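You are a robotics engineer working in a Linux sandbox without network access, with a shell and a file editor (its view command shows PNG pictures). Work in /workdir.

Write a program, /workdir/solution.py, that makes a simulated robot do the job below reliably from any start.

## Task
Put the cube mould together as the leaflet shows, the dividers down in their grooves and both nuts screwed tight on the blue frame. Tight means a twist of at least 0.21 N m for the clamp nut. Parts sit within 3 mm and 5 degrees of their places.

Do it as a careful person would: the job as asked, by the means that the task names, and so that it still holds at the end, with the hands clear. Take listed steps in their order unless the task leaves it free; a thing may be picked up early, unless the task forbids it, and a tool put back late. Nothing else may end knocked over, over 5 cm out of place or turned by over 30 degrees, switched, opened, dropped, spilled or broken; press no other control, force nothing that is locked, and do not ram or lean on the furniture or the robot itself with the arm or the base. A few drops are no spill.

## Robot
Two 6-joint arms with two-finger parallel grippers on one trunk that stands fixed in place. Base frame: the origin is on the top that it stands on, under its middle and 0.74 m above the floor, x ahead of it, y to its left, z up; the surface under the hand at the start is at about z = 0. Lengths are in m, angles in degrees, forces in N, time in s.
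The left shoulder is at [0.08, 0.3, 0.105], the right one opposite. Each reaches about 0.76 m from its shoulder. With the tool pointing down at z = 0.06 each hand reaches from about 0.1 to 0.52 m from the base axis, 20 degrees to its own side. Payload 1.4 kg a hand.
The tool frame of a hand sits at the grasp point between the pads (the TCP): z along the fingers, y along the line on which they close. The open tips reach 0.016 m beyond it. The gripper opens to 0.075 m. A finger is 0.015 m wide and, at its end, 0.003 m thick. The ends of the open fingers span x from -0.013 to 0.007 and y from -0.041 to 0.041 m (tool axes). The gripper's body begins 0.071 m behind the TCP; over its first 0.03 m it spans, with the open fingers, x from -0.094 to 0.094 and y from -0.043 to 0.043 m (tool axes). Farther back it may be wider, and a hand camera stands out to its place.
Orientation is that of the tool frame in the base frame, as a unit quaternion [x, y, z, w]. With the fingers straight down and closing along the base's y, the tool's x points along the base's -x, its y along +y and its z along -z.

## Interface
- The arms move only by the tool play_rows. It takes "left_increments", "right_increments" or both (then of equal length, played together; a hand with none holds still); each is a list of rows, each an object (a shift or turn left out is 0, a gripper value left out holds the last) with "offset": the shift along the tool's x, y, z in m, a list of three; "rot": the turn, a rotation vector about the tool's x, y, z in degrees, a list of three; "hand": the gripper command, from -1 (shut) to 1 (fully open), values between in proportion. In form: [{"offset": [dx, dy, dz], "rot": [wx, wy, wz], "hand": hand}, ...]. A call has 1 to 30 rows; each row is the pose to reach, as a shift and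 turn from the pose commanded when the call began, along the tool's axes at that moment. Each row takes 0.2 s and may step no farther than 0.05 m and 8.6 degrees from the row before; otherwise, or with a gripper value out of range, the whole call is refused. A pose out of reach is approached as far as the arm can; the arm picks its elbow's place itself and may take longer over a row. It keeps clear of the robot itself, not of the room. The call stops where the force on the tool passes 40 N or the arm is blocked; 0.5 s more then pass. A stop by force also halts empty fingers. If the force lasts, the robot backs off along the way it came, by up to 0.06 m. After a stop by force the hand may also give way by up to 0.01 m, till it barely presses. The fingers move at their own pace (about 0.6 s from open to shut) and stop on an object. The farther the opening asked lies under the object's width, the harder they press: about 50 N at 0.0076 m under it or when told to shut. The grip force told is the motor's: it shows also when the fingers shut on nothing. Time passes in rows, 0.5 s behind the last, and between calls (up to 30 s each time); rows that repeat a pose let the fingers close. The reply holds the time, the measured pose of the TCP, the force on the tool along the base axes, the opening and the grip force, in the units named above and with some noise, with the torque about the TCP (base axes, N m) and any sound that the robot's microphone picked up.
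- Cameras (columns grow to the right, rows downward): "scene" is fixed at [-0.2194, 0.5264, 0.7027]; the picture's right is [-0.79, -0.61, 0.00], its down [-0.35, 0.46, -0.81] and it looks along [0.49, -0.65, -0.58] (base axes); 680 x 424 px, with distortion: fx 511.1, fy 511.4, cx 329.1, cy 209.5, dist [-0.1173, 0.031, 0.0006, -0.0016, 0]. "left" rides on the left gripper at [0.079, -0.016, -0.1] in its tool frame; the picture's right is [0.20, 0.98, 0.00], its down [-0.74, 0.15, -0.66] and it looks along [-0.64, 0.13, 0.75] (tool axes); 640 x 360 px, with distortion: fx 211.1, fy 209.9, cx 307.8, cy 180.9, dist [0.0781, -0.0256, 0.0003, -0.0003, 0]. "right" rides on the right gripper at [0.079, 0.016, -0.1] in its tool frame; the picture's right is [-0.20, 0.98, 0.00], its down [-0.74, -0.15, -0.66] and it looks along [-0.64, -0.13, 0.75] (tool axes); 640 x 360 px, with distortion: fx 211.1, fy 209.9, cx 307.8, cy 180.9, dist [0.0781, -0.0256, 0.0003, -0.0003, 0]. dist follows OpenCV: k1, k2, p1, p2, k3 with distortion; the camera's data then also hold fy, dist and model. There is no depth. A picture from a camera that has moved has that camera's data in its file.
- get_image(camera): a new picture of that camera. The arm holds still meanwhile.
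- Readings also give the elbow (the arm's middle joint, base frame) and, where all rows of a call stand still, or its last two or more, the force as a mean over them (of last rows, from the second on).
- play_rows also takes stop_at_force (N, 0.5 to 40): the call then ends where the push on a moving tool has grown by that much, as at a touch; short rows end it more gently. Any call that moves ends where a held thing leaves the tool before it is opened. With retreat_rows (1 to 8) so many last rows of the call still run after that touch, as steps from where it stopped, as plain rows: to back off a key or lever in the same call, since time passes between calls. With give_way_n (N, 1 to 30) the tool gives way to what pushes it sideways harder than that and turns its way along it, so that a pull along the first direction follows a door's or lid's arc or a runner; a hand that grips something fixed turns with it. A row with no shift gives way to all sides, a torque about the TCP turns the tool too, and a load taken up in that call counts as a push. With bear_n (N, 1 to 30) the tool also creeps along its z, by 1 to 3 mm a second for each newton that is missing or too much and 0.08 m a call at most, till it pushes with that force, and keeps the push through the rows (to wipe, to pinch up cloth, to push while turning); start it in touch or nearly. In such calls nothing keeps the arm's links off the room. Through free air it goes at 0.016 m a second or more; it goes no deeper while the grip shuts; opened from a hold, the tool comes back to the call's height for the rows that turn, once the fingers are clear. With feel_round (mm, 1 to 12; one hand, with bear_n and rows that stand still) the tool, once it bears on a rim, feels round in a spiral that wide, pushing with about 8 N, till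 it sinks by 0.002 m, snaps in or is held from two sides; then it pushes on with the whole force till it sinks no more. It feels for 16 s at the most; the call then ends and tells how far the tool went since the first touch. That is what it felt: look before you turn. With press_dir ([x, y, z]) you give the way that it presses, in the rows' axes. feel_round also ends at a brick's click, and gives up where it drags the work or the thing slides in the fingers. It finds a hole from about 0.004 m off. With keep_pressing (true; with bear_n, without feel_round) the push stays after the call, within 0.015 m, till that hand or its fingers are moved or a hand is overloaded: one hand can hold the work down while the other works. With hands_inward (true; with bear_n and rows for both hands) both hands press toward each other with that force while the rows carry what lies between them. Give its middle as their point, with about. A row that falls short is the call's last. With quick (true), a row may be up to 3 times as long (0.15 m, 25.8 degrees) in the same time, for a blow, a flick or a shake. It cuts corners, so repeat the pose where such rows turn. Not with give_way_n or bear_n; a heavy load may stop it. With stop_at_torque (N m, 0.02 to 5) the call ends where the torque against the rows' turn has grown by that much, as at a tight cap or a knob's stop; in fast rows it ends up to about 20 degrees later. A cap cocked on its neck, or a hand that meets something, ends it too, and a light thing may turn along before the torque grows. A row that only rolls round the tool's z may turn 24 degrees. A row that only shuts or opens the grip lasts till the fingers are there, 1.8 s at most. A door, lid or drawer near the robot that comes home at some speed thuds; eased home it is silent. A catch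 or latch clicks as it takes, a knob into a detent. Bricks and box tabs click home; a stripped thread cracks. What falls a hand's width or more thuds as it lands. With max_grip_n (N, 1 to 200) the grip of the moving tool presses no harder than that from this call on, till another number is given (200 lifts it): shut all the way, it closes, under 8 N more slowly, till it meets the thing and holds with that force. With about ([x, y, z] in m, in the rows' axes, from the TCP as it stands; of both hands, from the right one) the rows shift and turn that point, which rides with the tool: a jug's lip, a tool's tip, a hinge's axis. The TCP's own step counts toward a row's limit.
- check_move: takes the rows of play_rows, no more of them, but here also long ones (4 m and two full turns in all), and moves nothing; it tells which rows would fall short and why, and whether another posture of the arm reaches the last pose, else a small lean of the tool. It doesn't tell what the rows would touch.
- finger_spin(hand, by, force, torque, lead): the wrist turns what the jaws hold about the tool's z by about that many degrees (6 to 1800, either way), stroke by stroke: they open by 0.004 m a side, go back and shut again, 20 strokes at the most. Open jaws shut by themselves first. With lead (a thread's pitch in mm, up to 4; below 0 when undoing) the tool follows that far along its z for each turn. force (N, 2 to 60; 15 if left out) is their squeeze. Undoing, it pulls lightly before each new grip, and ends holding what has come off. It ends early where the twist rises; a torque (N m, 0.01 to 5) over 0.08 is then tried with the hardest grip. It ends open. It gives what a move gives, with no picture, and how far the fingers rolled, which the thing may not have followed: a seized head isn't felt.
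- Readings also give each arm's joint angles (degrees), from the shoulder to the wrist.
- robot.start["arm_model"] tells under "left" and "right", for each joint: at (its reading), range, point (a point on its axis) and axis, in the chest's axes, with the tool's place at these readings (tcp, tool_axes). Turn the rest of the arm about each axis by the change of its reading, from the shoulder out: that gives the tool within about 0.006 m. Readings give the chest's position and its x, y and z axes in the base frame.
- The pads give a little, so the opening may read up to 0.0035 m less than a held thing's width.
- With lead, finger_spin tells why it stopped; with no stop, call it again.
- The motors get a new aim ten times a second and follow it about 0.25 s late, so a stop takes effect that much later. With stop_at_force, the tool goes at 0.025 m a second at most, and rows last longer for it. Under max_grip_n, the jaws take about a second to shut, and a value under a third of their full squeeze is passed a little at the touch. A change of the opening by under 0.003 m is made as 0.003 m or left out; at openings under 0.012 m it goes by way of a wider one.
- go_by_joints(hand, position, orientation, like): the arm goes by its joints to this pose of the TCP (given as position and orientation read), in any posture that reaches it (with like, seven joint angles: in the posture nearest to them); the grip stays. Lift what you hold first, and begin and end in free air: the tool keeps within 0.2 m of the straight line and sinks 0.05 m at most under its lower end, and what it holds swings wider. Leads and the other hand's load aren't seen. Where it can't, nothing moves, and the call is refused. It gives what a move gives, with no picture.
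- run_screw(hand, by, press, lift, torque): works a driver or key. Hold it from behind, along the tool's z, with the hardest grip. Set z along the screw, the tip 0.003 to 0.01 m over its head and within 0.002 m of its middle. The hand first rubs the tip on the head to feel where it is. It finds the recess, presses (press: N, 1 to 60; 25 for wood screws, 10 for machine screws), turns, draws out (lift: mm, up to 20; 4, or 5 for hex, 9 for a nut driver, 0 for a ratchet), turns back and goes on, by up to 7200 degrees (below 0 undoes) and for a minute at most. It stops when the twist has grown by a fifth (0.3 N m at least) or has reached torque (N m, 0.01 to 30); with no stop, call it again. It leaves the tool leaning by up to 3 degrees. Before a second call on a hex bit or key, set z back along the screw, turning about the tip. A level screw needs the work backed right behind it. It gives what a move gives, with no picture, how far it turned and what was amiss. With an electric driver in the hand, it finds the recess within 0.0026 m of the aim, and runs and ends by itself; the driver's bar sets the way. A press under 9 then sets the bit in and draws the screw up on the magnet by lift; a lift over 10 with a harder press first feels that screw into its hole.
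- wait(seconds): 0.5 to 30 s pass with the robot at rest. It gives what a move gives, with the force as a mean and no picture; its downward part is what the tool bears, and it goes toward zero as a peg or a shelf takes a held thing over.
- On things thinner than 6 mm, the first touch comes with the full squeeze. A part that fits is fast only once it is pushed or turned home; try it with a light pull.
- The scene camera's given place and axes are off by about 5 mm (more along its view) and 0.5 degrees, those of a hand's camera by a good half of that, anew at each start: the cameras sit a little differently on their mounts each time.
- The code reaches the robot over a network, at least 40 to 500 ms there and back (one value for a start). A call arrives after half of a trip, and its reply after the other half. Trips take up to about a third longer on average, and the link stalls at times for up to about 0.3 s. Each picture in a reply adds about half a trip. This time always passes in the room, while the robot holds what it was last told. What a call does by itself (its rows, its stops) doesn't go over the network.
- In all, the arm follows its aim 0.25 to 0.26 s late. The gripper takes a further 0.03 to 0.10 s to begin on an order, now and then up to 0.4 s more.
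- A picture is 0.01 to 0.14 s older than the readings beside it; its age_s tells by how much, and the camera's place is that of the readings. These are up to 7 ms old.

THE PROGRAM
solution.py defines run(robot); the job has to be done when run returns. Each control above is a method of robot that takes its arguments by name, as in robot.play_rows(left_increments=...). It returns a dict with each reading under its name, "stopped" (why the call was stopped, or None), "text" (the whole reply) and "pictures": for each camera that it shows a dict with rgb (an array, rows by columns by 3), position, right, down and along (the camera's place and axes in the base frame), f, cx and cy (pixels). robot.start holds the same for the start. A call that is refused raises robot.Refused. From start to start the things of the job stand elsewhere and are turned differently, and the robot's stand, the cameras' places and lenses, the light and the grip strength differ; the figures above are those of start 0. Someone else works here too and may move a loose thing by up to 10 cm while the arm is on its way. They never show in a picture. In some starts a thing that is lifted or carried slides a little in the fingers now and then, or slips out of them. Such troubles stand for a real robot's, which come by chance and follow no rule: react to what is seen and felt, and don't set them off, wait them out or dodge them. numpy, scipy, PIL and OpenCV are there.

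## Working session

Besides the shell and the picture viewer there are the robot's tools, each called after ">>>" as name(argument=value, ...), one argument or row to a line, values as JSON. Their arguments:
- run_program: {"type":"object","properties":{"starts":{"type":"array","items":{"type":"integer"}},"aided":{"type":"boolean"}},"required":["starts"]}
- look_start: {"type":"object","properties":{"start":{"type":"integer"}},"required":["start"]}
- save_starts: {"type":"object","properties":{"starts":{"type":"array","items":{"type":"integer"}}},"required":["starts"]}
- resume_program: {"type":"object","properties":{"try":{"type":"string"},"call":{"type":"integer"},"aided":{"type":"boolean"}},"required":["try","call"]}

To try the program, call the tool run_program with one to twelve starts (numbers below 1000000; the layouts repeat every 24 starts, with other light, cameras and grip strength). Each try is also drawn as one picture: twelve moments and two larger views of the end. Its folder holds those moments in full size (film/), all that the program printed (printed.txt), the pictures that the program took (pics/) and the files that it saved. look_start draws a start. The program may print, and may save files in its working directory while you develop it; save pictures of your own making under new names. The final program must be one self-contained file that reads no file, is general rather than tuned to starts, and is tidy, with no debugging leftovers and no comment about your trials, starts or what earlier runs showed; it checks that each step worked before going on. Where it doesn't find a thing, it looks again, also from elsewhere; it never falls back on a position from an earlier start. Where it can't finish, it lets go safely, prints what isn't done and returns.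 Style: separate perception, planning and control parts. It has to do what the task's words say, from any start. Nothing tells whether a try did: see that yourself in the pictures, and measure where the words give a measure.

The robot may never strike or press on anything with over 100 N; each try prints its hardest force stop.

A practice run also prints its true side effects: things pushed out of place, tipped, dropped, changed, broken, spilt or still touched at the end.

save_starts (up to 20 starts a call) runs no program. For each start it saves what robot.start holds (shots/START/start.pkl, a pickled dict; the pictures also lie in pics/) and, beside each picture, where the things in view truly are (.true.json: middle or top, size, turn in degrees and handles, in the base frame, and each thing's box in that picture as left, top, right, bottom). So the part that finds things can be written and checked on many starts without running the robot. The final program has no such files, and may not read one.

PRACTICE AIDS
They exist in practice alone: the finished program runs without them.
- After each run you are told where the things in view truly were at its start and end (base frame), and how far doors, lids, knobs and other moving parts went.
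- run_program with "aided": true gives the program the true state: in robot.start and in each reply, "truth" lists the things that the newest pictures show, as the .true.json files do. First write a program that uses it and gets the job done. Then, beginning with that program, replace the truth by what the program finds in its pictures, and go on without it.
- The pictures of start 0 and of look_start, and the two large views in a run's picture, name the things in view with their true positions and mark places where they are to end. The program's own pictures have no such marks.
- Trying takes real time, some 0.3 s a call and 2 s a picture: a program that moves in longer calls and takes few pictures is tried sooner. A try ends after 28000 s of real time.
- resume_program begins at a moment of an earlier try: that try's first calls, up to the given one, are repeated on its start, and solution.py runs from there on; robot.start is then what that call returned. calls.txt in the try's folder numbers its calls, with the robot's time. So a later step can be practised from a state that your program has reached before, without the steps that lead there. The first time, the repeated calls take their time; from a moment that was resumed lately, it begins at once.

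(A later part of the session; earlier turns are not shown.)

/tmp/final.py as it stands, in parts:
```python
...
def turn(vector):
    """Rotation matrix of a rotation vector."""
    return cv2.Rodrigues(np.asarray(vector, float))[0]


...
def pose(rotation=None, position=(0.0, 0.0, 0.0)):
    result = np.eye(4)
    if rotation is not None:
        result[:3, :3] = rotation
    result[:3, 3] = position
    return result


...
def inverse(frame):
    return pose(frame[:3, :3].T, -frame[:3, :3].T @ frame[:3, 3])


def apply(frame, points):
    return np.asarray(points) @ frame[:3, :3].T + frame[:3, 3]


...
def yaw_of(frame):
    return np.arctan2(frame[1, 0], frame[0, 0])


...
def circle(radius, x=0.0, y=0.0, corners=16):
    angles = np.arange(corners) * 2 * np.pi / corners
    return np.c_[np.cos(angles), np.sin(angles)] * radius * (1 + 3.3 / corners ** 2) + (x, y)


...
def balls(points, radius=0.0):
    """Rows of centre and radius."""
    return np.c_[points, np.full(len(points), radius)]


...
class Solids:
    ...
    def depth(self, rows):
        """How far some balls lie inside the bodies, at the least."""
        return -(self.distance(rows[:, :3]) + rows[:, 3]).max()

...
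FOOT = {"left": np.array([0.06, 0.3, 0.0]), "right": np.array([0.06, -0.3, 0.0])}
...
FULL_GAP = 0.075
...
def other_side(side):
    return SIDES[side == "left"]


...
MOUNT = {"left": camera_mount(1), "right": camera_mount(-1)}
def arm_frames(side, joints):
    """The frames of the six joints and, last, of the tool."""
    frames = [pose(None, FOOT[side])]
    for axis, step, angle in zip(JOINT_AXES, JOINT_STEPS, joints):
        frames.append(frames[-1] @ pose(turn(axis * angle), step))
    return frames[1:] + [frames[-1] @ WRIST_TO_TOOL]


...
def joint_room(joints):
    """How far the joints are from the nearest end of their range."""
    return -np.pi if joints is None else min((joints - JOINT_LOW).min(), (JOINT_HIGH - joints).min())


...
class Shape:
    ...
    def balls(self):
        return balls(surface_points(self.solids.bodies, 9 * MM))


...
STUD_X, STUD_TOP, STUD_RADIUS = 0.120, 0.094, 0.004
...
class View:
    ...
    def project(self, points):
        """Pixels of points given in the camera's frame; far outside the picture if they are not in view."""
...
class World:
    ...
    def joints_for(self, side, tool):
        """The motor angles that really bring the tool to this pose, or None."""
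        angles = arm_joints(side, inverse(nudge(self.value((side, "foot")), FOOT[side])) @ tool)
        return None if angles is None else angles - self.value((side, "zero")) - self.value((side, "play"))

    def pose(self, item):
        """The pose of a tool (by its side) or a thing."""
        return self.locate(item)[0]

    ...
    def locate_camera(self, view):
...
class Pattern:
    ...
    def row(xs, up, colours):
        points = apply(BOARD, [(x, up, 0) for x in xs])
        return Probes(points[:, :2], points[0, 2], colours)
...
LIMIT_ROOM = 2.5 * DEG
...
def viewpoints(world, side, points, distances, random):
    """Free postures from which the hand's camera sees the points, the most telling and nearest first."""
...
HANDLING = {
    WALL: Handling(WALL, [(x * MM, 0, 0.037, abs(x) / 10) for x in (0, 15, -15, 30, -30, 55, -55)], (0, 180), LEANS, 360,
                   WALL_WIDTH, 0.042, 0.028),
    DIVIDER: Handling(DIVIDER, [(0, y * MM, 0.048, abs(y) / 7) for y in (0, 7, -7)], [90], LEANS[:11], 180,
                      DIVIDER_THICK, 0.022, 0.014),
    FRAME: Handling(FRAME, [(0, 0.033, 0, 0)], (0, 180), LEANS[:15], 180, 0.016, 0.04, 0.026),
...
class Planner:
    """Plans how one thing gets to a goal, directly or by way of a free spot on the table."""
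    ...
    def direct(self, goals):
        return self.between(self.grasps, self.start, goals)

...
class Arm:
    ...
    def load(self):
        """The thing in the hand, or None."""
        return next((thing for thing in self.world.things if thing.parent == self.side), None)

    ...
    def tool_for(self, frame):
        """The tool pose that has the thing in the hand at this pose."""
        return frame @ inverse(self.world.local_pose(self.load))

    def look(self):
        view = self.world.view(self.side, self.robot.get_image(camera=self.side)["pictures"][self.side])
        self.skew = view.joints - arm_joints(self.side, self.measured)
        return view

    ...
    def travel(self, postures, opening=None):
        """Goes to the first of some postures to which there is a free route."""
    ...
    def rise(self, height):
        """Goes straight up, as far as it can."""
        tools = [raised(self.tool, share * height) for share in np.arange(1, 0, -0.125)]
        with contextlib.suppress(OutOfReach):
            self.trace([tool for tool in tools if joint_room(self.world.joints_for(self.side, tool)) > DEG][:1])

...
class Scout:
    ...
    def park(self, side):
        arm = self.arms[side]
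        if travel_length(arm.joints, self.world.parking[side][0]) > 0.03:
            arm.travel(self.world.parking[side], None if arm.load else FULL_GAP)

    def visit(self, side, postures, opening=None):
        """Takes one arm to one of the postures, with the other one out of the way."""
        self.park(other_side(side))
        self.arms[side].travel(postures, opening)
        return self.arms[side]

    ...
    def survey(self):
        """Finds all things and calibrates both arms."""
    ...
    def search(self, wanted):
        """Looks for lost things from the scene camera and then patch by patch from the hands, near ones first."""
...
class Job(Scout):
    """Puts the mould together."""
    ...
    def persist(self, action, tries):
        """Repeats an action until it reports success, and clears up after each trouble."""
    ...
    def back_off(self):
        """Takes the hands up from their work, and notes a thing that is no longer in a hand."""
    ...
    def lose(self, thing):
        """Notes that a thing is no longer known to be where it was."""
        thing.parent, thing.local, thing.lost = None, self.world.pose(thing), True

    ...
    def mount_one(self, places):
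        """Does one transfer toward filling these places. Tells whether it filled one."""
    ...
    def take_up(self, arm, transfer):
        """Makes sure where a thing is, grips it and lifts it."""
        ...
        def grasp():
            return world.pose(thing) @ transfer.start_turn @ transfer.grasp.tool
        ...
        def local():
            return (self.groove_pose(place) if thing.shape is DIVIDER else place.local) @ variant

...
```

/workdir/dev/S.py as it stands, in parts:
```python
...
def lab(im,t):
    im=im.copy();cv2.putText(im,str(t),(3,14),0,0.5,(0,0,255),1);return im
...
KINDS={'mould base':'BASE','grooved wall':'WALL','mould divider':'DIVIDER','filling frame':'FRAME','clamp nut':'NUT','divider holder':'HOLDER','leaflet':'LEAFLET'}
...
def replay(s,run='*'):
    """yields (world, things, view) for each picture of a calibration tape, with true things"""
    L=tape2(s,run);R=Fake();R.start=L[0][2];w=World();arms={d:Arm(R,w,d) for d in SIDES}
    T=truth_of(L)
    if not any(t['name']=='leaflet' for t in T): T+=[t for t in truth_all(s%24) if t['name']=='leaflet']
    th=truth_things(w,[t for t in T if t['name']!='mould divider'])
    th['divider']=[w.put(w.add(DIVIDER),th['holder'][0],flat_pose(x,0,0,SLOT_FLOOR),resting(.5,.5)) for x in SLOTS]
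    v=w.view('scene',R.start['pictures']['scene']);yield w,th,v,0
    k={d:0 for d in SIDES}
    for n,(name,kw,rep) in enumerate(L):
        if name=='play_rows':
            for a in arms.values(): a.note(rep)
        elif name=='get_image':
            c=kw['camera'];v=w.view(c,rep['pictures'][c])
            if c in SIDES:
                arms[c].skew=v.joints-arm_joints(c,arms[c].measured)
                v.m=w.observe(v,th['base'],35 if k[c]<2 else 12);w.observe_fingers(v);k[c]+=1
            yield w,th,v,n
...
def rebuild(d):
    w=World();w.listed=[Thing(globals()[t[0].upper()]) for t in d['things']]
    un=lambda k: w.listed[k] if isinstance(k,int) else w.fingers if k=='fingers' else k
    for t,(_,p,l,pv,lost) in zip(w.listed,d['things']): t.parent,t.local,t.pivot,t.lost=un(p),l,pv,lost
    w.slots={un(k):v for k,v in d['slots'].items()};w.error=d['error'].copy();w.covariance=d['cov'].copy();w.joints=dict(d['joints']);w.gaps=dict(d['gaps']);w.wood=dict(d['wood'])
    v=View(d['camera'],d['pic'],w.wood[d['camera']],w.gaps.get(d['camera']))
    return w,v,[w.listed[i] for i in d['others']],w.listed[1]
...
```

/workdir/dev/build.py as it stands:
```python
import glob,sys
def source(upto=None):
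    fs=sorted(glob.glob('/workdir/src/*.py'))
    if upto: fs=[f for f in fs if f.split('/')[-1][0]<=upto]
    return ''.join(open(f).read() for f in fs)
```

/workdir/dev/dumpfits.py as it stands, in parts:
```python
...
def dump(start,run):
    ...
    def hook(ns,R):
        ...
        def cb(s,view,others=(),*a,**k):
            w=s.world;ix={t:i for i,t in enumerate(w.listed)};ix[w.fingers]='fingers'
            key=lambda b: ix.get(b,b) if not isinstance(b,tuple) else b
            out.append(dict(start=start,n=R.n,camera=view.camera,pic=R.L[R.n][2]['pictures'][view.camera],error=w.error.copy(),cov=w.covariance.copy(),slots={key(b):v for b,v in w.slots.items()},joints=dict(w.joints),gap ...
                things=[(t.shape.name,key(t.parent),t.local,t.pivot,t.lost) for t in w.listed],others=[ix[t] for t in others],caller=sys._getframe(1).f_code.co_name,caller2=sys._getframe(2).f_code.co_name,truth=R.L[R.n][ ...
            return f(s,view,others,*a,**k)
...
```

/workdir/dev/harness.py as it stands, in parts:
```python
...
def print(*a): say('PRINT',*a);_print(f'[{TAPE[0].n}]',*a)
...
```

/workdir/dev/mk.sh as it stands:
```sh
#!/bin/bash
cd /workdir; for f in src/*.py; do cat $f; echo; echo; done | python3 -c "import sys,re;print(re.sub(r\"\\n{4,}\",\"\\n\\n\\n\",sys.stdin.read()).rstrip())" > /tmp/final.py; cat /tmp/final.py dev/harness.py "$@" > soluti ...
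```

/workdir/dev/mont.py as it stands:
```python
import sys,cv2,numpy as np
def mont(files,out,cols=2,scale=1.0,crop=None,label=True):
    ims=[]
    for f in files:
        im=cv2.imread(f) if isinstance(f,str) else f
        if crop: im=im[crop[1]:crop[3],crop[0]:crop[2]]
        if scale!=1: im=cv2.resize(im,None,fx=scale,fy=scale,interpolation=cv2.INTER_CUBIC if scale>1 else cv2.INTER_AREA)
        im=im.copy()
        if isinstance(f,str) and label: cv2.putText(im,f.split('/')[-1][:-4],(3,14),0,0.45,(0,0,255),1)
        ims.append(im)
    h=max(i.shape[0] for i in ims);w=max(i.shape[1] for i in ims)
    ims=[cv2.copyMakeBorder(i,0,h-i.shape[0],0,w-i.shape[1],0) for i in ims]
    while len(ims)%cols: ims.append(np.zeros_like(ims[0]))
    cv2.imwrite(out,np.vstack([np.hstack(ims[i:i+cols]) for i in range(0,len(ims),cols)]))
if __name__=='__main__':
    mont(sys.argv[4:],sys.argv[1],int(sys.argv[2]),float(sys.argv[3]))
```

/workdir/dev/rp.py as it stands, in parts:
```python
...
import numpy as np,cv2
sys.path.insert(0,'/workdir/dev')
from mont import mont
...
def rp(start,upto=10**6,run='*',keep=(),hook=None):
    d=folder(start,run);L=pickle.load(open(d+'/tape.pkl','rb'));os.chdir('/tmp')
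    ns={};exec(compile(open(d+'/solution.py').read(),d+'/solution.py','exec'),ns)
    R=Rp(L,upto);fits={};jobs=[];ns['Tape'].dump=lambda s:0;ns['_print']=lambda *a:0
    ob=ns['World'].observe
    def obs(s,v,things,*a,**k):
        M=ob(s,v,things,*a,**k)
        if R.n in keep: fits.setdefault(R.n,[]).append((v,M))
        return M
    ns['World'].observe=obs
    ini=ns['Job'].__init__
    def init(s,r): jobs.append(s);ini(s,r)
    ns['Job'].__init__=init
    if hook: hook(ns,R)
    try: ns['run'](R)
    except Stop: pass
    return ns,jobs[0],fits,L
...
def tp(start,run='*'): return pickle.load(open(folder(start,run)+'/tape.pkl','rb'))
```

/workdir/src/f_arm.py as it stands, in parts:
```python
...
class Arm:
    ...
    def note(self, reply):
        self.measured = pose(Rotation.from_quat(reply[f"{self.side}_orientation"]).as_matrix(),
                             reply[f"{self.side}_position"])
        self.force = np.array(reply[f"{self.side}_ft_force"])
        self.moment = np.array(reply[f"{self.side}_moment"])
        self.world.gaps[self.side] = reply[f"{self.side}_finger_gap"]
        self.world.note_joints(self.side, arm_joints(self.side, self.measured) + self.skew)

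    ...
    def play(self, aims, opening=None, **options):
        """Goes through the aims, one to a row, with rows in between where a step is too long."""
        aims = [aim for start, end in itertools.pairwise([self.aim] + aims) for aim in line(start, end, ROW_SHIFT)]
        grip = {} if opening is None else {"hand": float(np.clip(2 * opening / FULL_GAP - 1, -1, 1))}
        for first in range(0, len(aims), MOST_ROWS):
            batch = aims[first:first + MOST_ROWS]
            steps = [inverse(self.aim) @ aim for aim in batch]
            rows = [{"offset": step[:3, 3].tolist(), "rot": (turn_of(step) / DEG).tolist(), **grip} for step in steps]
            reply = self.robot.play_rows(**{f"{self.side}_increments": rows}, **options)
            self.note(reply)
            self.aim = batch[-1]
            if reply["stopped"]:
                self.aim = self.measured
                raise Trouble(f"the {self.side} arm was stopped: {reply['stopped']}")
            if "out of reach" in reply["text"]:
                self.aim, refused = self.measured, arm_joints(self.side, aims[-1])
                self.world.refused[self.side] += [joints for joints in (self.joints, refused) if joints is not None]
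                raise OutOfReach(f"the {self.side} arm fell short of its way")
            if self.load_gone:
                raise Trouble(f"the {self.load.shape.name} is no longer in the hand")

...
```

View /workdir/pics/m.png

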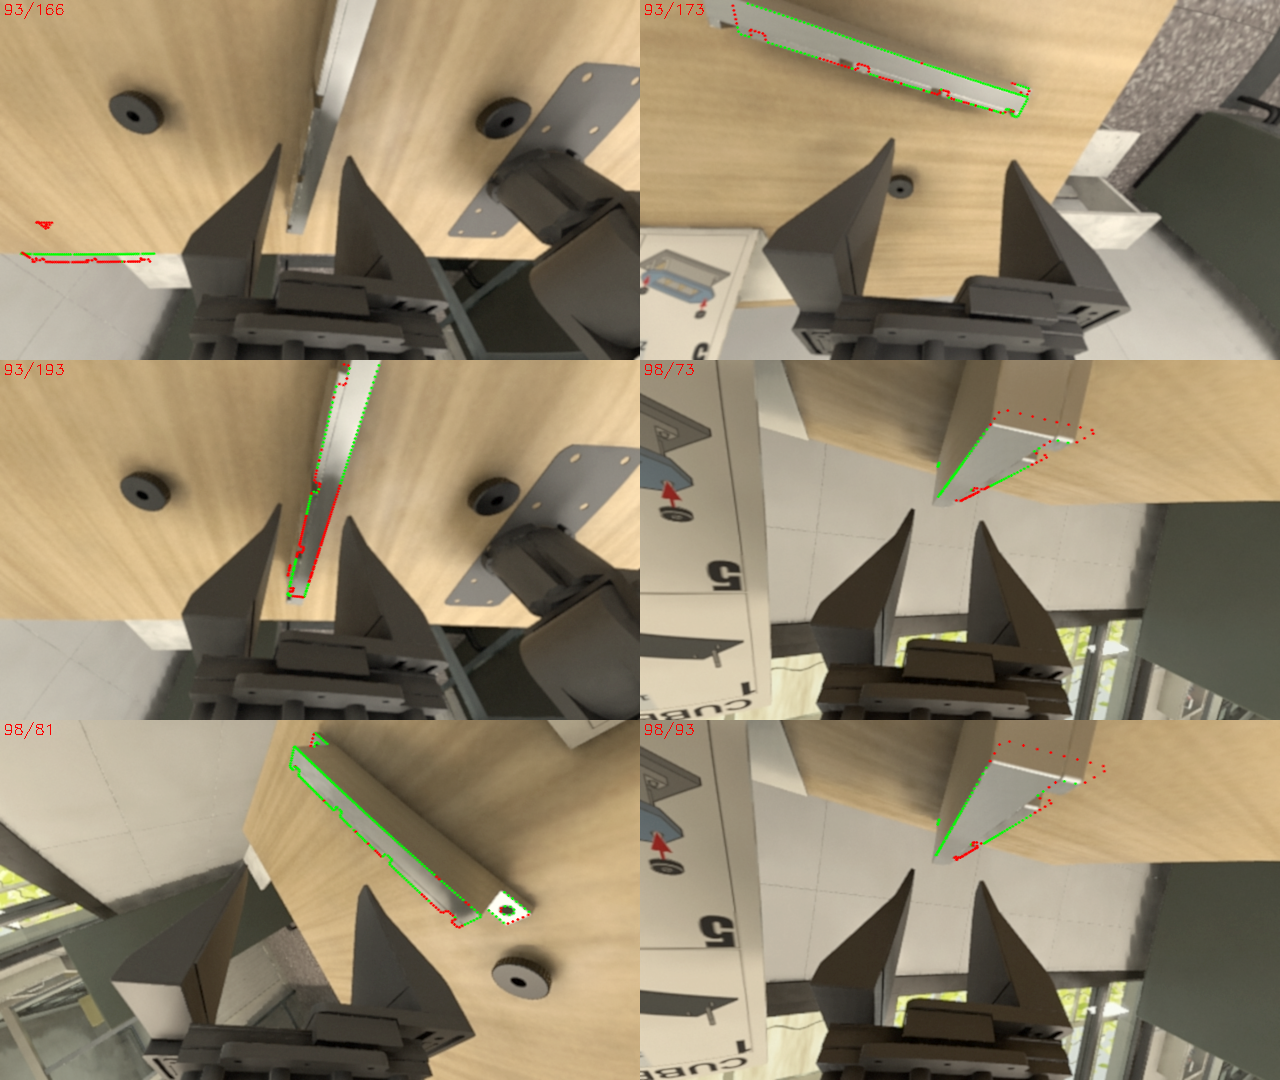

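```bash
cd /workdir; export OMP_NUM_THREADS=1; cat > /tmp/a2.py <<'E'
import sys,re;sys.path.insert(0,'/workdir/dev')
from rp import *
for d in sorted(glob.glob('/workdir/runs/0[12]*/log.txt')):
    if int(d.split('/')[3][:3])<17: continue
    T=open(d).read().split('\n');L=None
    for i,l in enumerate(T):
        if 'left the tool' in l or 'no longer in the hand' in l:
            L=L or pickle.load(open(d.replace('log.txt','tape.pkl'),'rb'))
            n=int(l[1:l.index(']')]);tu=[x for x in T[:i] if '] take_up ' in x][-1];done=[x for x in T[:i] if '  take_up' in x]
            m=int(tu[1:tu.index(']')]);side=tu.split()[3];r=L[n][2]
            grip=max(k for k in range(n) if L[k][0]=='play_rows' and any(row.get('hand')==-1 for row in L[k][1].get(side+'_increments',[])))
            print(d.split('/')[3],n,tu.split()[2],'calls after grip',n-grip,'z0',round(L[grip][2][side+'_position'][2],3),'z',round(r[side+'_position'][2],3),'t',round(r['clock']-L[grip][2]['clock'],1),re.search(r'row \d+',l) and re.search(r'row \d+',l)[0])
L=tp(87);print([t for t in L[104][2]['truth'] if 'wall' in t['name']][:1]); print(L[97][2]['text'][:600])
E
python3 /tmp/a2.py; grep -h "truly, at the end" -r runs/017_start54/* 2>/dev/null | head -2; ls runs/017_start54
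```

```text
017_start51 286 divider calls after grip 2 z0 0.062 z 0.13 t 5.7 row 16
017_start54 199 divider calls after grip 1 z0 0.056 z 0.096 t 2.1 row 6
018_start71 61 wall calls after grip 2 z0 0.035 z 0.082 t 3.8 row 6
021_start77 122 divider calls after grip 1 z0 0.057 z 0.098 t 1.8 row 6
021_start81 99 divider calls after grip 1 z0 0.054 z 0.094 t 1.6 row 6
022_start87 79 wall calls after grip 1 z0 0.035 z 0.076 t 2.0 row 6
022_start87 97 wall calls after grip 3 z0 0.035 z 0.19 t 6.4 row 6
022_start88 73 wall calls after grip 2 z0 0.042 z 0.09 t 3.7 row 2
022_start88 279 nut calls after grip 1 z0 0.019 z 0.05 t 1.4 row 5
022_start89 45 wall calls after grip 1 z0 0.036 z 0.075 t 2.2 row 6
022_start98 317 frame calls after grip 3 z0 0.02 z 0.118 t 6.2 row 7
[{'name': 'grooved wall', 'centre': [0.295, 0.323, 0.025], 'size': [0.23, 0.016, 0.05], 'yaw': -170.0, 'tilt': 0, 'foot_top_z': [0.0, 0.05]}]
clock: 218.2
left_position: [0.2649, 0.3245, 0.1897]
left_orientation: [-0.063, 0.997, 0.003, 0.053]
left_ft_force: [0.4, 1.1, 1.5]
left_moment: [0.02, 0.02, -0.05]
left_finger_gap: 0.0
left_finger_force: 45.8
left_joint angles: [-6.9, -8.3, 0.0, 96.7, 85.6, 90.0, 0.4]
left_elbow: [0.0421, 0.2981, 0.366]
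right_position: [0.0839, -0.5638, 0.1851]
right_orientation: [0.67, 0.741, -0.03, 0.03]
right_ft_force: [0.2, 1.0, 0.3]
right_moment: [0.0, 0.03, 0.0]
right_finger_gap: 0.0747
right_finger_force: 0.0
right_joint angles: [-84.6, 5.1, 0.0, 84.9, 85.2, 90.2, -0.4]
right_elbow: [0.064, -0.3429, 0.
calls.txt
film
film.png
log.txt
pics
printed.txt
solution.py
tape.pkl
```

```bash
cd /workdir; cat dev/ed.py; cat dev/dumpfits.py | head -20; cat > dev/drop1.py <<'E'

def wstate(w):
    ix=lambda k: w.listed.index(k) if isinstance(k,Thing) and k in w.listed else 'fingers' if k is w.fingers else k
    return dict(things=[(t.shape.name,ix(t.parent),t.local.copy(),t.pivot.copy(),t.lost) for t in w.listed],slots={ix(k):v for k,v in w.slots.items()},error=w.error.copy(),cov=w.covariance.copy(),joints=dict(w.joints),gaps=dict(w.gaps),wood=dict(w.wood))
def _run(robot):
    job=Job(robot);job.survey();w=job.world
    rng=np.random.default_rng(int(robot.start['pictures']['scene']['rgb'].sum())%100000)
    mounted=rng.integers(0,3)
    for _ in range(mounted): job.persist(lambda: job.mount_one(job.steps[0]),8)
    fixed=[p.thing for p in job.steps[0]]
    pool=[t for t in w.listed if t.shape in HANDLING and t not in fixed]
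    rng.shuffle(pool);out=[];spots=[]
    for thing in pool:
        try:
            pl=Planner(w,thing);tr=pl.direct([pl.start])
            if tr is None or any(np.linalg.norm(w.pose(thing)[:2,3]-s)<0.07 for s in spots): continue
            arm=job.arms[tr.grasp.side];w.floor=0;was=w.pose(thing);job.take_up(arm,tr)
            mode=rng.choice(['near','free','base'],p=[.35,.4,.25])
            def goals():
                for k in range(300):
                    if mode=='near': c=was[:2,3]+rng.normal(0,0.025,2)
                    elif mode=='base': c=w.pose(job.base)[:2,3]+rng.normal(0,0.05,2)
                    else: c=FOOT[arm.side][:2]+rng.uniform((0.12,-0.25),(0.45,0.25))
                    if w.table.depth(balls([(*c,0)]))<0.13: continue
                    f=pose(turn(np.r_[rng.normal(0,0.3,2),0])@turn(Z*(yaw_of(was)+rng.normal(0,0.7))),(*c,rng.uniform(0.05,0.15)))
                    j=w.joints_for(arm.side,arm.tool_for(f))
                    if joint_room(j)>LIMIT_ROOM: yield j
            job.visit(arm.side,goals())
            last=w.pose(thing);job.lose(thing);arm.grip(0.06);arm.rise(0.04);w.floor=STUD_TOP
            rec=dict(index=w.listed.index(thing),last=last,was=was,mode=mode,views=[])
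            c=apply(last,thing.shape.solids.centre)*(1,1,0);spots.append(c[:2])
            pts=c+np.c_[circle(thing.shape.solids.radius+0.05),np.zeros(16)]
            job.park(other_side(arm.side));eyes=[]
            P=list(itertools.islice(viewpoints(w,arm.side,pts,(0.2,0.32),job.random),30))
            eye=lambda j:(arm_frames(arm.side,j)[-1]@MOUNT[arm.side])[:3,3]
            for k in range(3):
                if eyes: P.sort(key=lambda j:-min(np.linalg.norm(eye(j)-e) for e in eyes))
                arm.travel(P,FULL_GAP);eyes.append(eye(arm.joints));v=arm.look()
                rec['views'].append(dict(wstate(w),camera=arm.side,n=robot.n,truth=robot.truth))
            out.append(rec);pickle.dump(out,open('drops.pkl','wb'))
        except Trouble as t:
            print('T',t);job.back_off()
    print(len(out),'drops')
E
dev/mk.sh dev/drop1.py
```

```text
def sub(f,a,b,n=1):
    f='/workdir/'+f;s=open(f).read();assert s.count(a)>=1,(f,a);open(f,'w').write(s.replace(a,b) if n==0 else s.replace(a,b,n))
A,B,C,D,P,F,G,H='src/a_geometry.py','src/b_models.py','src/c_perception.py','src/d_search.py','src/e_planning.py','src/f_arm.py','src/g_job.py','dev/harness.py'
"""saves the estimator's state before each check_base of some tries"""
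import sys;sys.path.insert(0,'/workdir/dev')
from rp import *
import warnings;warnings.simplefilter('ignore')
def dump(start,run):
    out=[]
    def hook(ns,R):
        f=ns['Scout'].check_base
        def cb(s,view,others=(),*a,**k):
            w=s.world;ix={t:i for i,t in enumerate(w.listed)};ix[w.fingers]='fingers'
            key=lambda b: ix.get(b,b) if not isinstance(b,tuple) else b
            out.append(dict(start=start,n=R.n,camera=view.camera,pic=R.L[R.n][2]['pictures'][view.camera],error=w.error.copy(),cov=w.covariance.copy(),slots={key(b):v for b,v in w.slots.items()},joints=dict(w.joints),gaps=dict(w.gaps),wood=dict(w.wood),
                things=[(t.shape.name,key(t.parent),t.local,t.pivot,t.lost) for t in w.listed],others=[ix[t] for t in others],caller=sys._getframe(1).f_code.co_name,caller2=sys._getframe(2).f_code.co_name,truth=R.L[R.n][2].get('truth')))
            return f(s,view,others,*a,**k)
        ns['Scout'].check_base=cb
    rp(start,run=run,hook=hook)
    pickle.dump(out,open(f'/tmp/fits_{run}_{start}.pkl','wb'));print(start,len(out),flush=True)
for s in sys.argv[2:]: dump(int(s),sys.argv[1])
```

>>> run_program(
  starts=[101,103,108,110,112,115,116,118],
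  aided=true,
)

```text
start 101: the program ran to its end; ended at 485 s after 230 calls; force stops 0; side effects: none; picture: runs/023_start101/film.png
truly, at the start (base frame, m): mould base middle [0.311, -0.266, 0.047], turned 131.0 degrees; grooved wall middle [0.488, 0.106, 0.025], turned 170.0 degrees; grooved wall middle [0.127, 0.086, 0.025], turned 86.0 degrees; mould divider middle [0.196, -0.483, 0.035], turned -124.0 degrees; mould divider middle [0.172, -0.519, 0.035], turned -124.0 degrees; mould divider middle [0.147, -0.556, 0.035], turned -124.0 degrees; mould divider middle [0.123, -0.593, 0.035], turned -124.0 degrees; filling frame middle [0.465, -0.593, 0.006], turned 26.0 degrees; clamp nut middle [0.287, -0.021, 0.008], turned 34.0 degrees; clamp nut middle [0.269, -0.081, 0.008], turned -156.0 degrees; leaflet middle [0.567, -0.242, 0.133], turned -90.0 degrees; divider holder middle [0.16, -0.538, 0.011], turned -124.0 degrees
truly, at the end (base frame, m): mould base middle [0.311, -0.266, 0.047], turned 131.0 degrees; grooved wall middle [0.286, -0.288, 0.037], turned 131.0 degrees; grooved wall middle [0.336, -0.245, 0.037], turned -49.0 degrees; mould divider middle [0.198, -0.48, 0.035], turned -124.0 degrees; mould divider middle [0.188, -0.537, 0.025], turned 71.0 degrees; mould divider middle [0.413, -0.349, 0.036], turned -102.0 degrees; mould divider middle [0.07, -0.579, 0.014], turned -12.0 degrees; filling frame middle [0.422, -0.204, 0.013], turned 102.0 degrees; clamp nut middle [0.263, 0.039, 0.008], turned -76.0 degrees; clamp nut middle [0.26, -0.222, 0.02], turned 102.0 degrees; divider holder middle [0.16, -0.538, 0.011], turned -124.0 degrees; leaflet middle [0.578, -0.241, 0.133], turned -88.0 degrees
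[230] 6 drops

start 103: the program ran to its end; ended at 457 s after 204 calls; force stops 0; side effects: none; picture: runs/023_start103/film.png
truly, at the start (base frame, m): mould base middle [0.304, -0.065, 0.047], turned -95.0 degrees; grooved wall middle [0.232, 0.256, 0.025], turned 85.0 degrees; grooved wall middle [0.44, 0.267, 0.025], turned -4.0 degrees; mould divider middle [0.232, -0.255, 0.035], turned -103.0 degrees; mould divider middle [0.222, -0.298, 0.035], turned -103.0 degrees; mould divider middle [0.212, -0.341, 0.035], turned -103.0 degrees; mould divider middle [0.202, -0.384, 0.035], turned -103.0 degrees; filling frame middle [0.374, -0.45, 0.006], turned -92.0 degrees; clamp nut middle [0.409, -0.094, 0.008], turned 112.0 degrees; clamp nut middle [0.091, 0.116, 0.008], turned 162.0 degrees; divider holder middle [0.217, -0.32, 0.011], turned -103.0 degrees; leaflet middle [0.601, -0.037, 0.133], turned -93.0 degrees
truly, at the end (base frame, m): mould base middle [0.304, -0.065, 0.047], turned -95.0 degrees; grooved wall middle [0.271, -0.062, 0.037], turned 85.0 degrees; grooved wall middle [0.433, 0.207, 0.025], turned 18.0 degrees; mould divider middle [0.402, -0.498, 0.015], turned 0.0 degrees; mould divider middle [0.222, -0.298, 0.035], turned -103.0 degrees; mould divider middle [0.343, -0.071, 0.015], turned 69.0 degrees; mould divider middle [0.283, -0.327, 0.009], turned -13.0 degrees; filling frame middle [0.374, -0.45, 0.006], turned -92.0 degrees; clamp nut middle [0.407, -0.153, 0.008], turned 31.0 degrees; clamp nut middle [0.316, 0.359, 0.008], turned 124.0 degrees; divider holder middle [0.217, -0.32, 0.011], turned -103.0 degrees
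[204] 6 drops

start 108: the program ran to its end; ended at 563 s after 273 calls; force stops 0; side effects: none; picture: runs/023_start108/film.png
truly, at the start (base frame, m): mould base middle [0.292, -0.292, 0.047], turned 145.0 degrees; grooved wall middle [0.437, 0.154, 0.025], turned 25.0 degrees; grooved wall middle [0.127, -0.005, 0.025], turned -90.0 degrees; mould divider middle [0.193, -0.473, 0.035], turned -80.0 degrees; mould divider middle [0.201, -0.516, 0.035], turned -80.0 degrees; mould divider middle [0.208, -0.559, 0.035], turned -80.0 degrees; mould divider middle [0.216, -0.603, 0.035], turned -80.0 degrees; filling frame middle [0.348, -0.646, 0.006], turned -104.0 degrees; clamp nut middle [0.335, -0.069, 0.008], turned -19.0 degrees; clamp nut middle [0.101, -0.174, 0.008], turned 20.0 degrees; leaflet middle [0.598, -0.192, 0.133], turned -93.0 degrees; divider holder middle [0.205, -0.538, 0.011], turned -80.0 degrees
truly, at the end (base frame, m): mould base middle [0.292, -0.292, 0.047], turned 145.0 degrees; grooved wall middle [0.311, -0.265, 0.037], turned -35.0 degrees; grooved wall middle [0.273, -0.319, 0.037], turned 145.0 degrees; mould divider middle [0.234, -0.378, 0.003], turned -52.0 degrees; mould divider middle [0.421, -0.103, 0.003], turned -145.0 degrees; mould divider middle [0.166, -0.646, 0.008], turned 62.0 degrees; mould divider middle [0.216, -0.603, 0.035], turned -80.0 degrees; filling frame middle [0.352, -0.653, 0.006], turned -130.0 degrees; clamp nut middle [0.351, 0.008, 0.008], turned 6.0 degrees; clamp nut middle [0.197, -0.172, 0.013], turned 6.0 degrees; divider holder middle [0.205, -0.537, 0.011], turned -80.0 degrees; leaflet middle [0.598, -0.192, 0.133], turned -93.0 degrees
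[273] 6 drops

start 110: the program ran to its end; ended at 387 s after 155 calls; force stops 0; side effects: none; picture: runs/023_start110/film.png
truly, at the start (base frame, m): mould base middle [0.339, -0.03, 0.047], turned -90.0 degrees; grooved wall middle [0.423, 0.313, 0.025], turned -127.0 degrees; grooved wall middle [0.138, -0.036, 0.025], turned 88.0 degrees; mould divider middle [0.241, -0.238, 0.035], turned -87.0 degrees; mould divider middle [0.244, -0.282, 0.035], turned -87.0 degrees; mould divider middle [0.246, -0.326, 0.035], turned -87.0 degrees; mould divider middle [0.248, -0.37, 0.035], turned -87.0 degrees; filling frame middle [0.498, -0.428, 0.006], turned -31.0 degrees; clamp nut middle [0.326, 0.176, 0.008], turned 15.0 degrees; clamp nut middle [0.377, -0.229, 0.008], turned 151.0 degrees; divider holder middle [0.245, -0.304, 0.011], turned -87.0 degrees; leaflet middle [0.588, -0.057, 0.133], turned -90.0 degrees
truly, at the end (base frame, m): mould base middle [0.339, -0.03, 0.047], turned -90.0 degrees; grooved wall middle [0.399, 0.323, 0.025], turned -60.0 degrees; grooved wall middle [0.415, -0.147, 0.017], turned 114.0 degrees; mould divider middle [0.241, -0.238, 0.035], turned -87.0 degrees; mould divider middle [0.261, -0.253, 0.035], turned -73.0 degrees; mould divider middle [0.246, -0.326, 0.035], turned -87.0 degrees; mould divider middle [0.416, 0.068, 0.028], turned -12.0 degrees; filling frame middle [0.503, -0.417, 0.006], turned 49.0 degrees; clamp nut middle [0.214, 0.111, 0.008], turned 125.0 degrees; clamp nut middle [0.377, -0.229, 0.008], turned 151.0 degrees; divider holder middle [0.245, -0.304, 0.011], turned -87.0 degrees
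[155] 6 drops

start 112: the program ran to its end; ended at 398 s after 204 calls; force stops 0; side effects: none; picture: runs/023_start112/film.png
truly, at the start (base frame, m): mould base middle [0.29, -0.07, 0.047], turned 81.0 degrees; grooved wall middle [0.132, -0.029, 0.025], turned 119.0 degrees; grooved wall middle [0.218, 0.337, 0.025], turned 121.0 degrees; mould divider middle [0.319, -0.297, 0.035], turned -119.0 degrees; mould divider middle [0.297, -0.336, 0.035], turned -119.0 degrees; mould divider middle [0.276, -0.374, 0.035], turned -119.0 degrees; mould divider middle [0.254, -0.413, 0.035], turned -119.0 degrees; filling frame middle [0.441, -0.281, 0.006], turned -87.0 degrees; clamp nut middle [0.371, 0.185, 0.008], turned -24.0 degrees; clamp nut middle [0.292, 0.139, 0.008], turned -118.0 degrees; divider holder middle [0.286, -0.355, 0.011], turned -119.0 degrees; leaflet middle [0.604, -0.05, 0.133], turned -90.0 degrees
truly, at the end (base frame, m): mould base middle [0.29, -0.07, 0.047], turned 81.0 degrees; grooved wall middle [0.342, 0.228, 0.025], turned 84.0 degrees; grooved wall middle [0.37, 0.411, 0.008], turned 125.0 degrees; mould divider middle [0.366, -0.49, 0.003], turned -119.0 degrees; mould divider middle [0.343, -0.361, 0.016], turned -12.0 degrees; mould divider middle [0.403, -0.437, 0.003], turned 87.0 degrees; mould divider middle [0.352, -0.43, 0.028], turned 109.0 degrees; filling frame middle [0.413, -0.325, 0.01], turned -86.0 degrees; clamp nut middle [0.458, 0.224, 0.008], turned -129.0 degrees; clamp nut middle [0.284, 0.086, 0.008], turned -173.0 degrees; divider holder middle [0.286, -0.355, 0.011], turned -119.0 degrees
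[104] T the left arm was stopped: stopped in row 5 (left hand): the held thing left the tool; the commanded pose is now the measured one
[204] 8 drops

start 115: the program ran to its end; ended at 518 s after 238 calls; force stops 0; side effects: none; picture: runs/023_start115/film.png
truly, at the start (base frame, m): mould base middle [0.281, -0.268, 0.047], turned -160.0 degrees; grooved wall middle [0.383, 0.139, 0.025], turned -98.0 degrees; grooved wall middle [0.189, 0.023, 0.025], turned -97.0 degrees; mould divider middle [0.231, -0.449, 0.035], turned -117.0 degrees; mould divider middle [0.211, -0.488, 0.035], turned -117.0 degrees; mould divider middle [0.19, -0.527, 0.035], turned -117.0 degrees; mould divider middle [0.17, -0.566, 0.035], turned -117.0 degrees; filling frame middle [0.394, -0.562, 0.006], turned -109.0 degrees; clamp nut middle [0.351, -0.056, 0.008], turned -129.0 degrees; clamp nut middle [0.467, -0.294, 0.008], turned -154.0 degrees; divider holder middle [0.201, -0.508, 0.011], turned -117.0 degrees
truly, at the end (base frame, m): mould base middle [0.281, -0.268, 0.047], turned -160.0 degrees; grooved wall middle [0.258, 0.077, 0.025], turned -105.0 degrees; grooved wall middle [0.28, -0.227, 0.02], turned -89.0 degrees; mould divider middle [0.274, -0.394, 0.003], turned -139.0 degrees; mould divider middle [0.211, -0.488, 0.035], turned -118.0 degrees; mould divider middle [0.167, -0.569, 0.035], turned -118.0 degrees; filling frame middle [0.305, -0.324, 0.028], turned -117.0 degrees; clamp nut middle [0.367, -0.159, 0.008], turned -135.0 degrees; clamp nut middle [0.465, -0.486, 0.008], turned 44.0 degrees; leaflet middle [0.604, -0.25, 0.133], turned -90.0 degrees; divider holder middle [0.2, -0.508, 0.011], turned -118.0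 degrees
[179] T the right arm was stopped: stopped in row 6 (right hand): the held thing left the tool; the commanded pose is now the measured one
[238] 6 drops

start 116: the program ran to its end; ended at 411 s after 190 calls; force stops 0; side effects: none; picture: runs/023_start116/film.png
truly, at the start (base frame, m): mould base middle [0.183, -0.035, 0.047], turned -90.0 degrees; grooved wall middle [0.38, 0.22, 0.025], turned -84.0 degrees; grooved wall middle [0.23, 0.23, 0.025], turned 18.0 degrees; mould divider middle [0.242, -0.25, 0.035], turned -96.0 degrees; mould divider middle [0.237, -0.293, 0.035], turned -96.0 degrees; mould divider middle [0.233, -0.337, 0.035], turned -96.0 degrees; mould divider middle [0.228, -0.381, 0.035], turned -96.0 degrees; filling frame middle [0.354, -0.223, 0.006], turned -87.0 degrees; clamp nut middle [0.339, 0.038, 0.008], turned 18.0 degrees; clamp nut middle [0.465, 0.318, 0.008], turned -126.0 degrees; divider holder middle [0.235, -0.315, 0.011], turned -96.0 degrees; leaflet middle [0.548, 0.016, 0.133], turned -92.0 degrees
truly, at the end (base frame, m): mould base middle [0.183, -0.035, 0.047], turned -90.0 degrees; grooved wall middle [0.15, -0.035, 0.037], turned 90.0 degrees; grooved wall middle [0.237, 0.258, 0.025], turned 1.0 degrees; mould divider middle [0.233, -0.247, 0.035], turned -95.0 degrees; mould divider middle [0.09, 0.027, 0.009], turned -160.0 degrees; mould divider middle [0.23, -0.342, 0.035], turned -95.0 degrees; mould divider middle [0.227, -0.382, 0.035], turned -95.0 degrees; filling frame middle [0.352, -0.247, 0.019], turned -149.0 degrees; clamp nut middle [0.436, 0.238, 0.008], turned -10.0 degrees; clamp nut middle [0.48, 0.367, 0.008], turned 147.0 degrees; leaflet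 middle [0.566, 0.027, 0.133], turned -87.0 degrees; divider holder middle [0.233, -0.316, 0.011], turned -95.0 degrees
[160] T the holder is not where it was
[164] T the holder is not where it was
[168] T the holder is not where it was
[190] 5 drops

start 118: the program ran to its end; ended at 394 s after 188 calls; force stops 0; side effects: none; picture: runs/023_start118/film.png
truly, at the start (base frame, m): mould base middle [0.383, -0.26, 0.047], turned 91.0 degrees; grooved wall middle [0.355, 0.107, 0.025], turned 103.0 degrees; grooved wall middle [0.119, 0.084, 0.025], turned 78.0 degrees; mould divider middle [0.229, -0.388, 0.035], turned -92.0 degrees; mould divider middle [0.228, -0.432, 0.035], turned -92.0 degrees; mould divider middle [0.226, -0.476, 0.035], turned -92.0 degrees; mould divider middle [0.225, -0.52, 0.035], turned -92.0 degrees; filling frame middle [0.533, -0.52, 0.006], turned -157.0 degrees; clamp nut middle [0.274, -0.026, 0.008], turned 74.0 degrees; clamp nut middle [0.172, -0.151, 0.008], turned -121.0 degrees; divider holder middle [0.227, -0.454, 0.011], turned -92.0 degrees; leaflet middle [0.585, -0.107, 0.133], turned -85.0 degrees
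truly, at the end (base frame, m): mould base middle [0.383, -0.26, 0.047], turned 91.0 degrees; grooved wall middle [0.355, 0.107, 0.025], turned 103.0 degrees; grooved wall middle [0.35, -0.26, 0.037], turned 91.0 degrees; mould divider middle [0.274, -0.228, 0.003], turned 53.0 degrees; mould divider middle [0.277, -0.297, 0.003], turned -114.0 degrees; mould divider middle [0.282, -0.219, 0.009], turned 70.0 degrees; mould divider middle [0.51, -0.249, 0.025], turned 6.0 degrees; filling frame middle [0.583, -0.494, 0.006], turned -174.0 degrees; clamp nut middle [0.406, 0.072, 0.008], turned 86.0 degrees; clamp nut middle [0.23, -0.196, 0.008], turned 137.0 degrees; leaflet middle [0.586, -0.106, 0.133], turned -84.0 degrees; divider holder middle [0.227, -0.454, 0.011], turned -92.0 degrees
[74] T the right arm was stopped: stopped in row 4 (right hand): the held thing left the tool; the commanded pose is now the measured one
[148] T the right arm was stopped: stopped in row 6 (right hand): the held thing left the tool; the commanded pose is now the measured one
[188] 5 drops
```

```bash
cd /workdir; export OMP_NUM_THREADS=1; cat dev/mont.py; cat > dev/D.py <<'E'
from S import *
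def drops(run='023'):
    for f in sorted(glob.glob(f'/workdir/runs/{run}_*/drops.pkl')):
        L=pickle.load(open(f.replace('drops','tape'),'rb'));st=int(f.split('start')[1].split('/')[0])
        for k,r in enumerate(pickle.load(open(f,'rb'))):
            r['name']=r['views'][0]['things'][r['index']][0];r['id']=f'{st}.{k}'
            for v in r['views']: v['pic']=L[v['n']][2]['pictures'][v['camera']];v['others']=[r['index']]
            old=[]
            for e in L[:r['views'][0]['n']]:
                if isinstance(e[2],dict): old+=e[2].get('truth') or []
            c=apply(r['last'],globals()[r['name'].upper()].solids.centre)
            C=[t for v in r['views'] for t in v['truth'] if KINDS[t['name']].lower()==r['name'] and not any(u['name']==t['name'] and np.allclose(u['centre'],t['centre'],atol=1.5e-3) and abs(u['yaw']-t['yaw'])<2 for u in old)]
            r['true']=min(C,key=lambda t:np.linalg.norm(np.array(t['centre'])[:2]-c[:2])) if C else None;r['c']=c
            yield r
E
cat > /tmp/a3.py <<'E'
import sys;sys.path.insert(0,'/workdir/dev')
from D import *
ims={}
for r in drops():
    t=r['true'];print(r['id'],r['name'],r['mode'],t and (t['centre'][2],t['tilt'],round(float(np.linalg.norm(np.array(t['centre'])[:2]-r['c'][:2]))*1000)),end=' | ')
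    for d in r['views']:
        w,v,_,_=rebuild(d);p=v.project(apply(inverse(w.locate_camera(v)[0]),[t['centre'] if t else r['c']*(1,1,0)]))[0]
        h=45 if r['name'] in('divider','nut') else 110
        im=cv2.getRectSubPix(np.ascontiguousarray(d['pic']['rgb'][:,:,::-1]),(2*h,2*h),tuple(p.clip(0,640).astype(float)))
        ims.setdefault(r['name'],[]).append(lab(cv2.resize(im,(160,160),interpolation=cv2.INTER_CUBIC),r['id']))
mont(ims['divider'],'/workdir/pics/m.png',9);mont(ims['wall']+ims['frame'][:9]+ims['nut'][::3],'/workdir/pics/m2.png',9)
E
python3 /tmp/a3.py
```

```text
import sys,cv2,numpy as np
def mont(files,out,cols=2,scale=1.0,crop=None,label=True):
    ims=[]
    for f in files:
        im=cv2.imread(f) if isinstance(f,str) else f
        if crop: im=im[crop[1]:crop[3],crop[0]:crop[2]]
        if scale!=1: im=cv2.resize(im,None,fx=scale,fy=scale,interpolation=cv2.INTER_CUBIC if scale>1 else cv2.INTER_AREA)
        im=im.copy()
        if isinstance(f,str) and label: cv2.putText(im,f.split('/')[-1][:-4],(3,14),0,0.45,(0,0,255),1)
        ims.append(im)
    h=max(i.shape[0] for i in ims);w=max(i.shape[1] for i in ims)
    ims=[cv2.copyMakeBorder(i,0,h-i.shape[0],0,w-i.shape[1],0) for i in ims]
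    while len(ims)%cols: ims.append(np.zeros_like(ims[0]))
    cv2.imwrite(out,np.vstack([np.hstack(ims[i:i+cols]) for i in range(0,len(ims),cols)]))
if __name__=='__main__':
    mont(sys.argv[4:],sys.argv[1],int(sys.argv[2]),float(sys.argv[3]))
101.0 divider free None | 101.1 divider near None | 101.2 frame free None | 101.3 divider near None | 101.4 nut base None | 101.5 nut free None | 103.0 wall near None | 103.1 divider base None | 103.2 divider free None | 103.3 nut near None | 103.4 nut free None | 103.5 divider near None | 108.0 frame near None | 108.1 nut near None | 108.2 divider near None | 108.3 nut near None | 108.4 divider free None | 108.5 divider base None | 110.0 divider near None | 110.1 wall free None | 110.2 wall near None | 110.3 nut free None | 110.4 divider base None | 110.5 frame near None | 112.0 nut near None | 112.1 divider free None | 112.2 divider free None | 112.3 wall free None | 112.4 frame near None | 112.5 divider near None | 112.6 wall free None | 112.7 divider near None | 115.0 wall base None | 115.1 wall free None | 115.2 divider free None | 115.3 frame base None | 115.4 divider near None | 115.5 nut free None | 116.0 nut free None | 116.1 divider base None | 116.2 wall near None | 116.3 frame near None | 116.4 nut near None | 118.0 divider free None | 118.1 divider free None | 118.2 nut free None | 118.3 divider near None | 118.4 divider free None | 
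```

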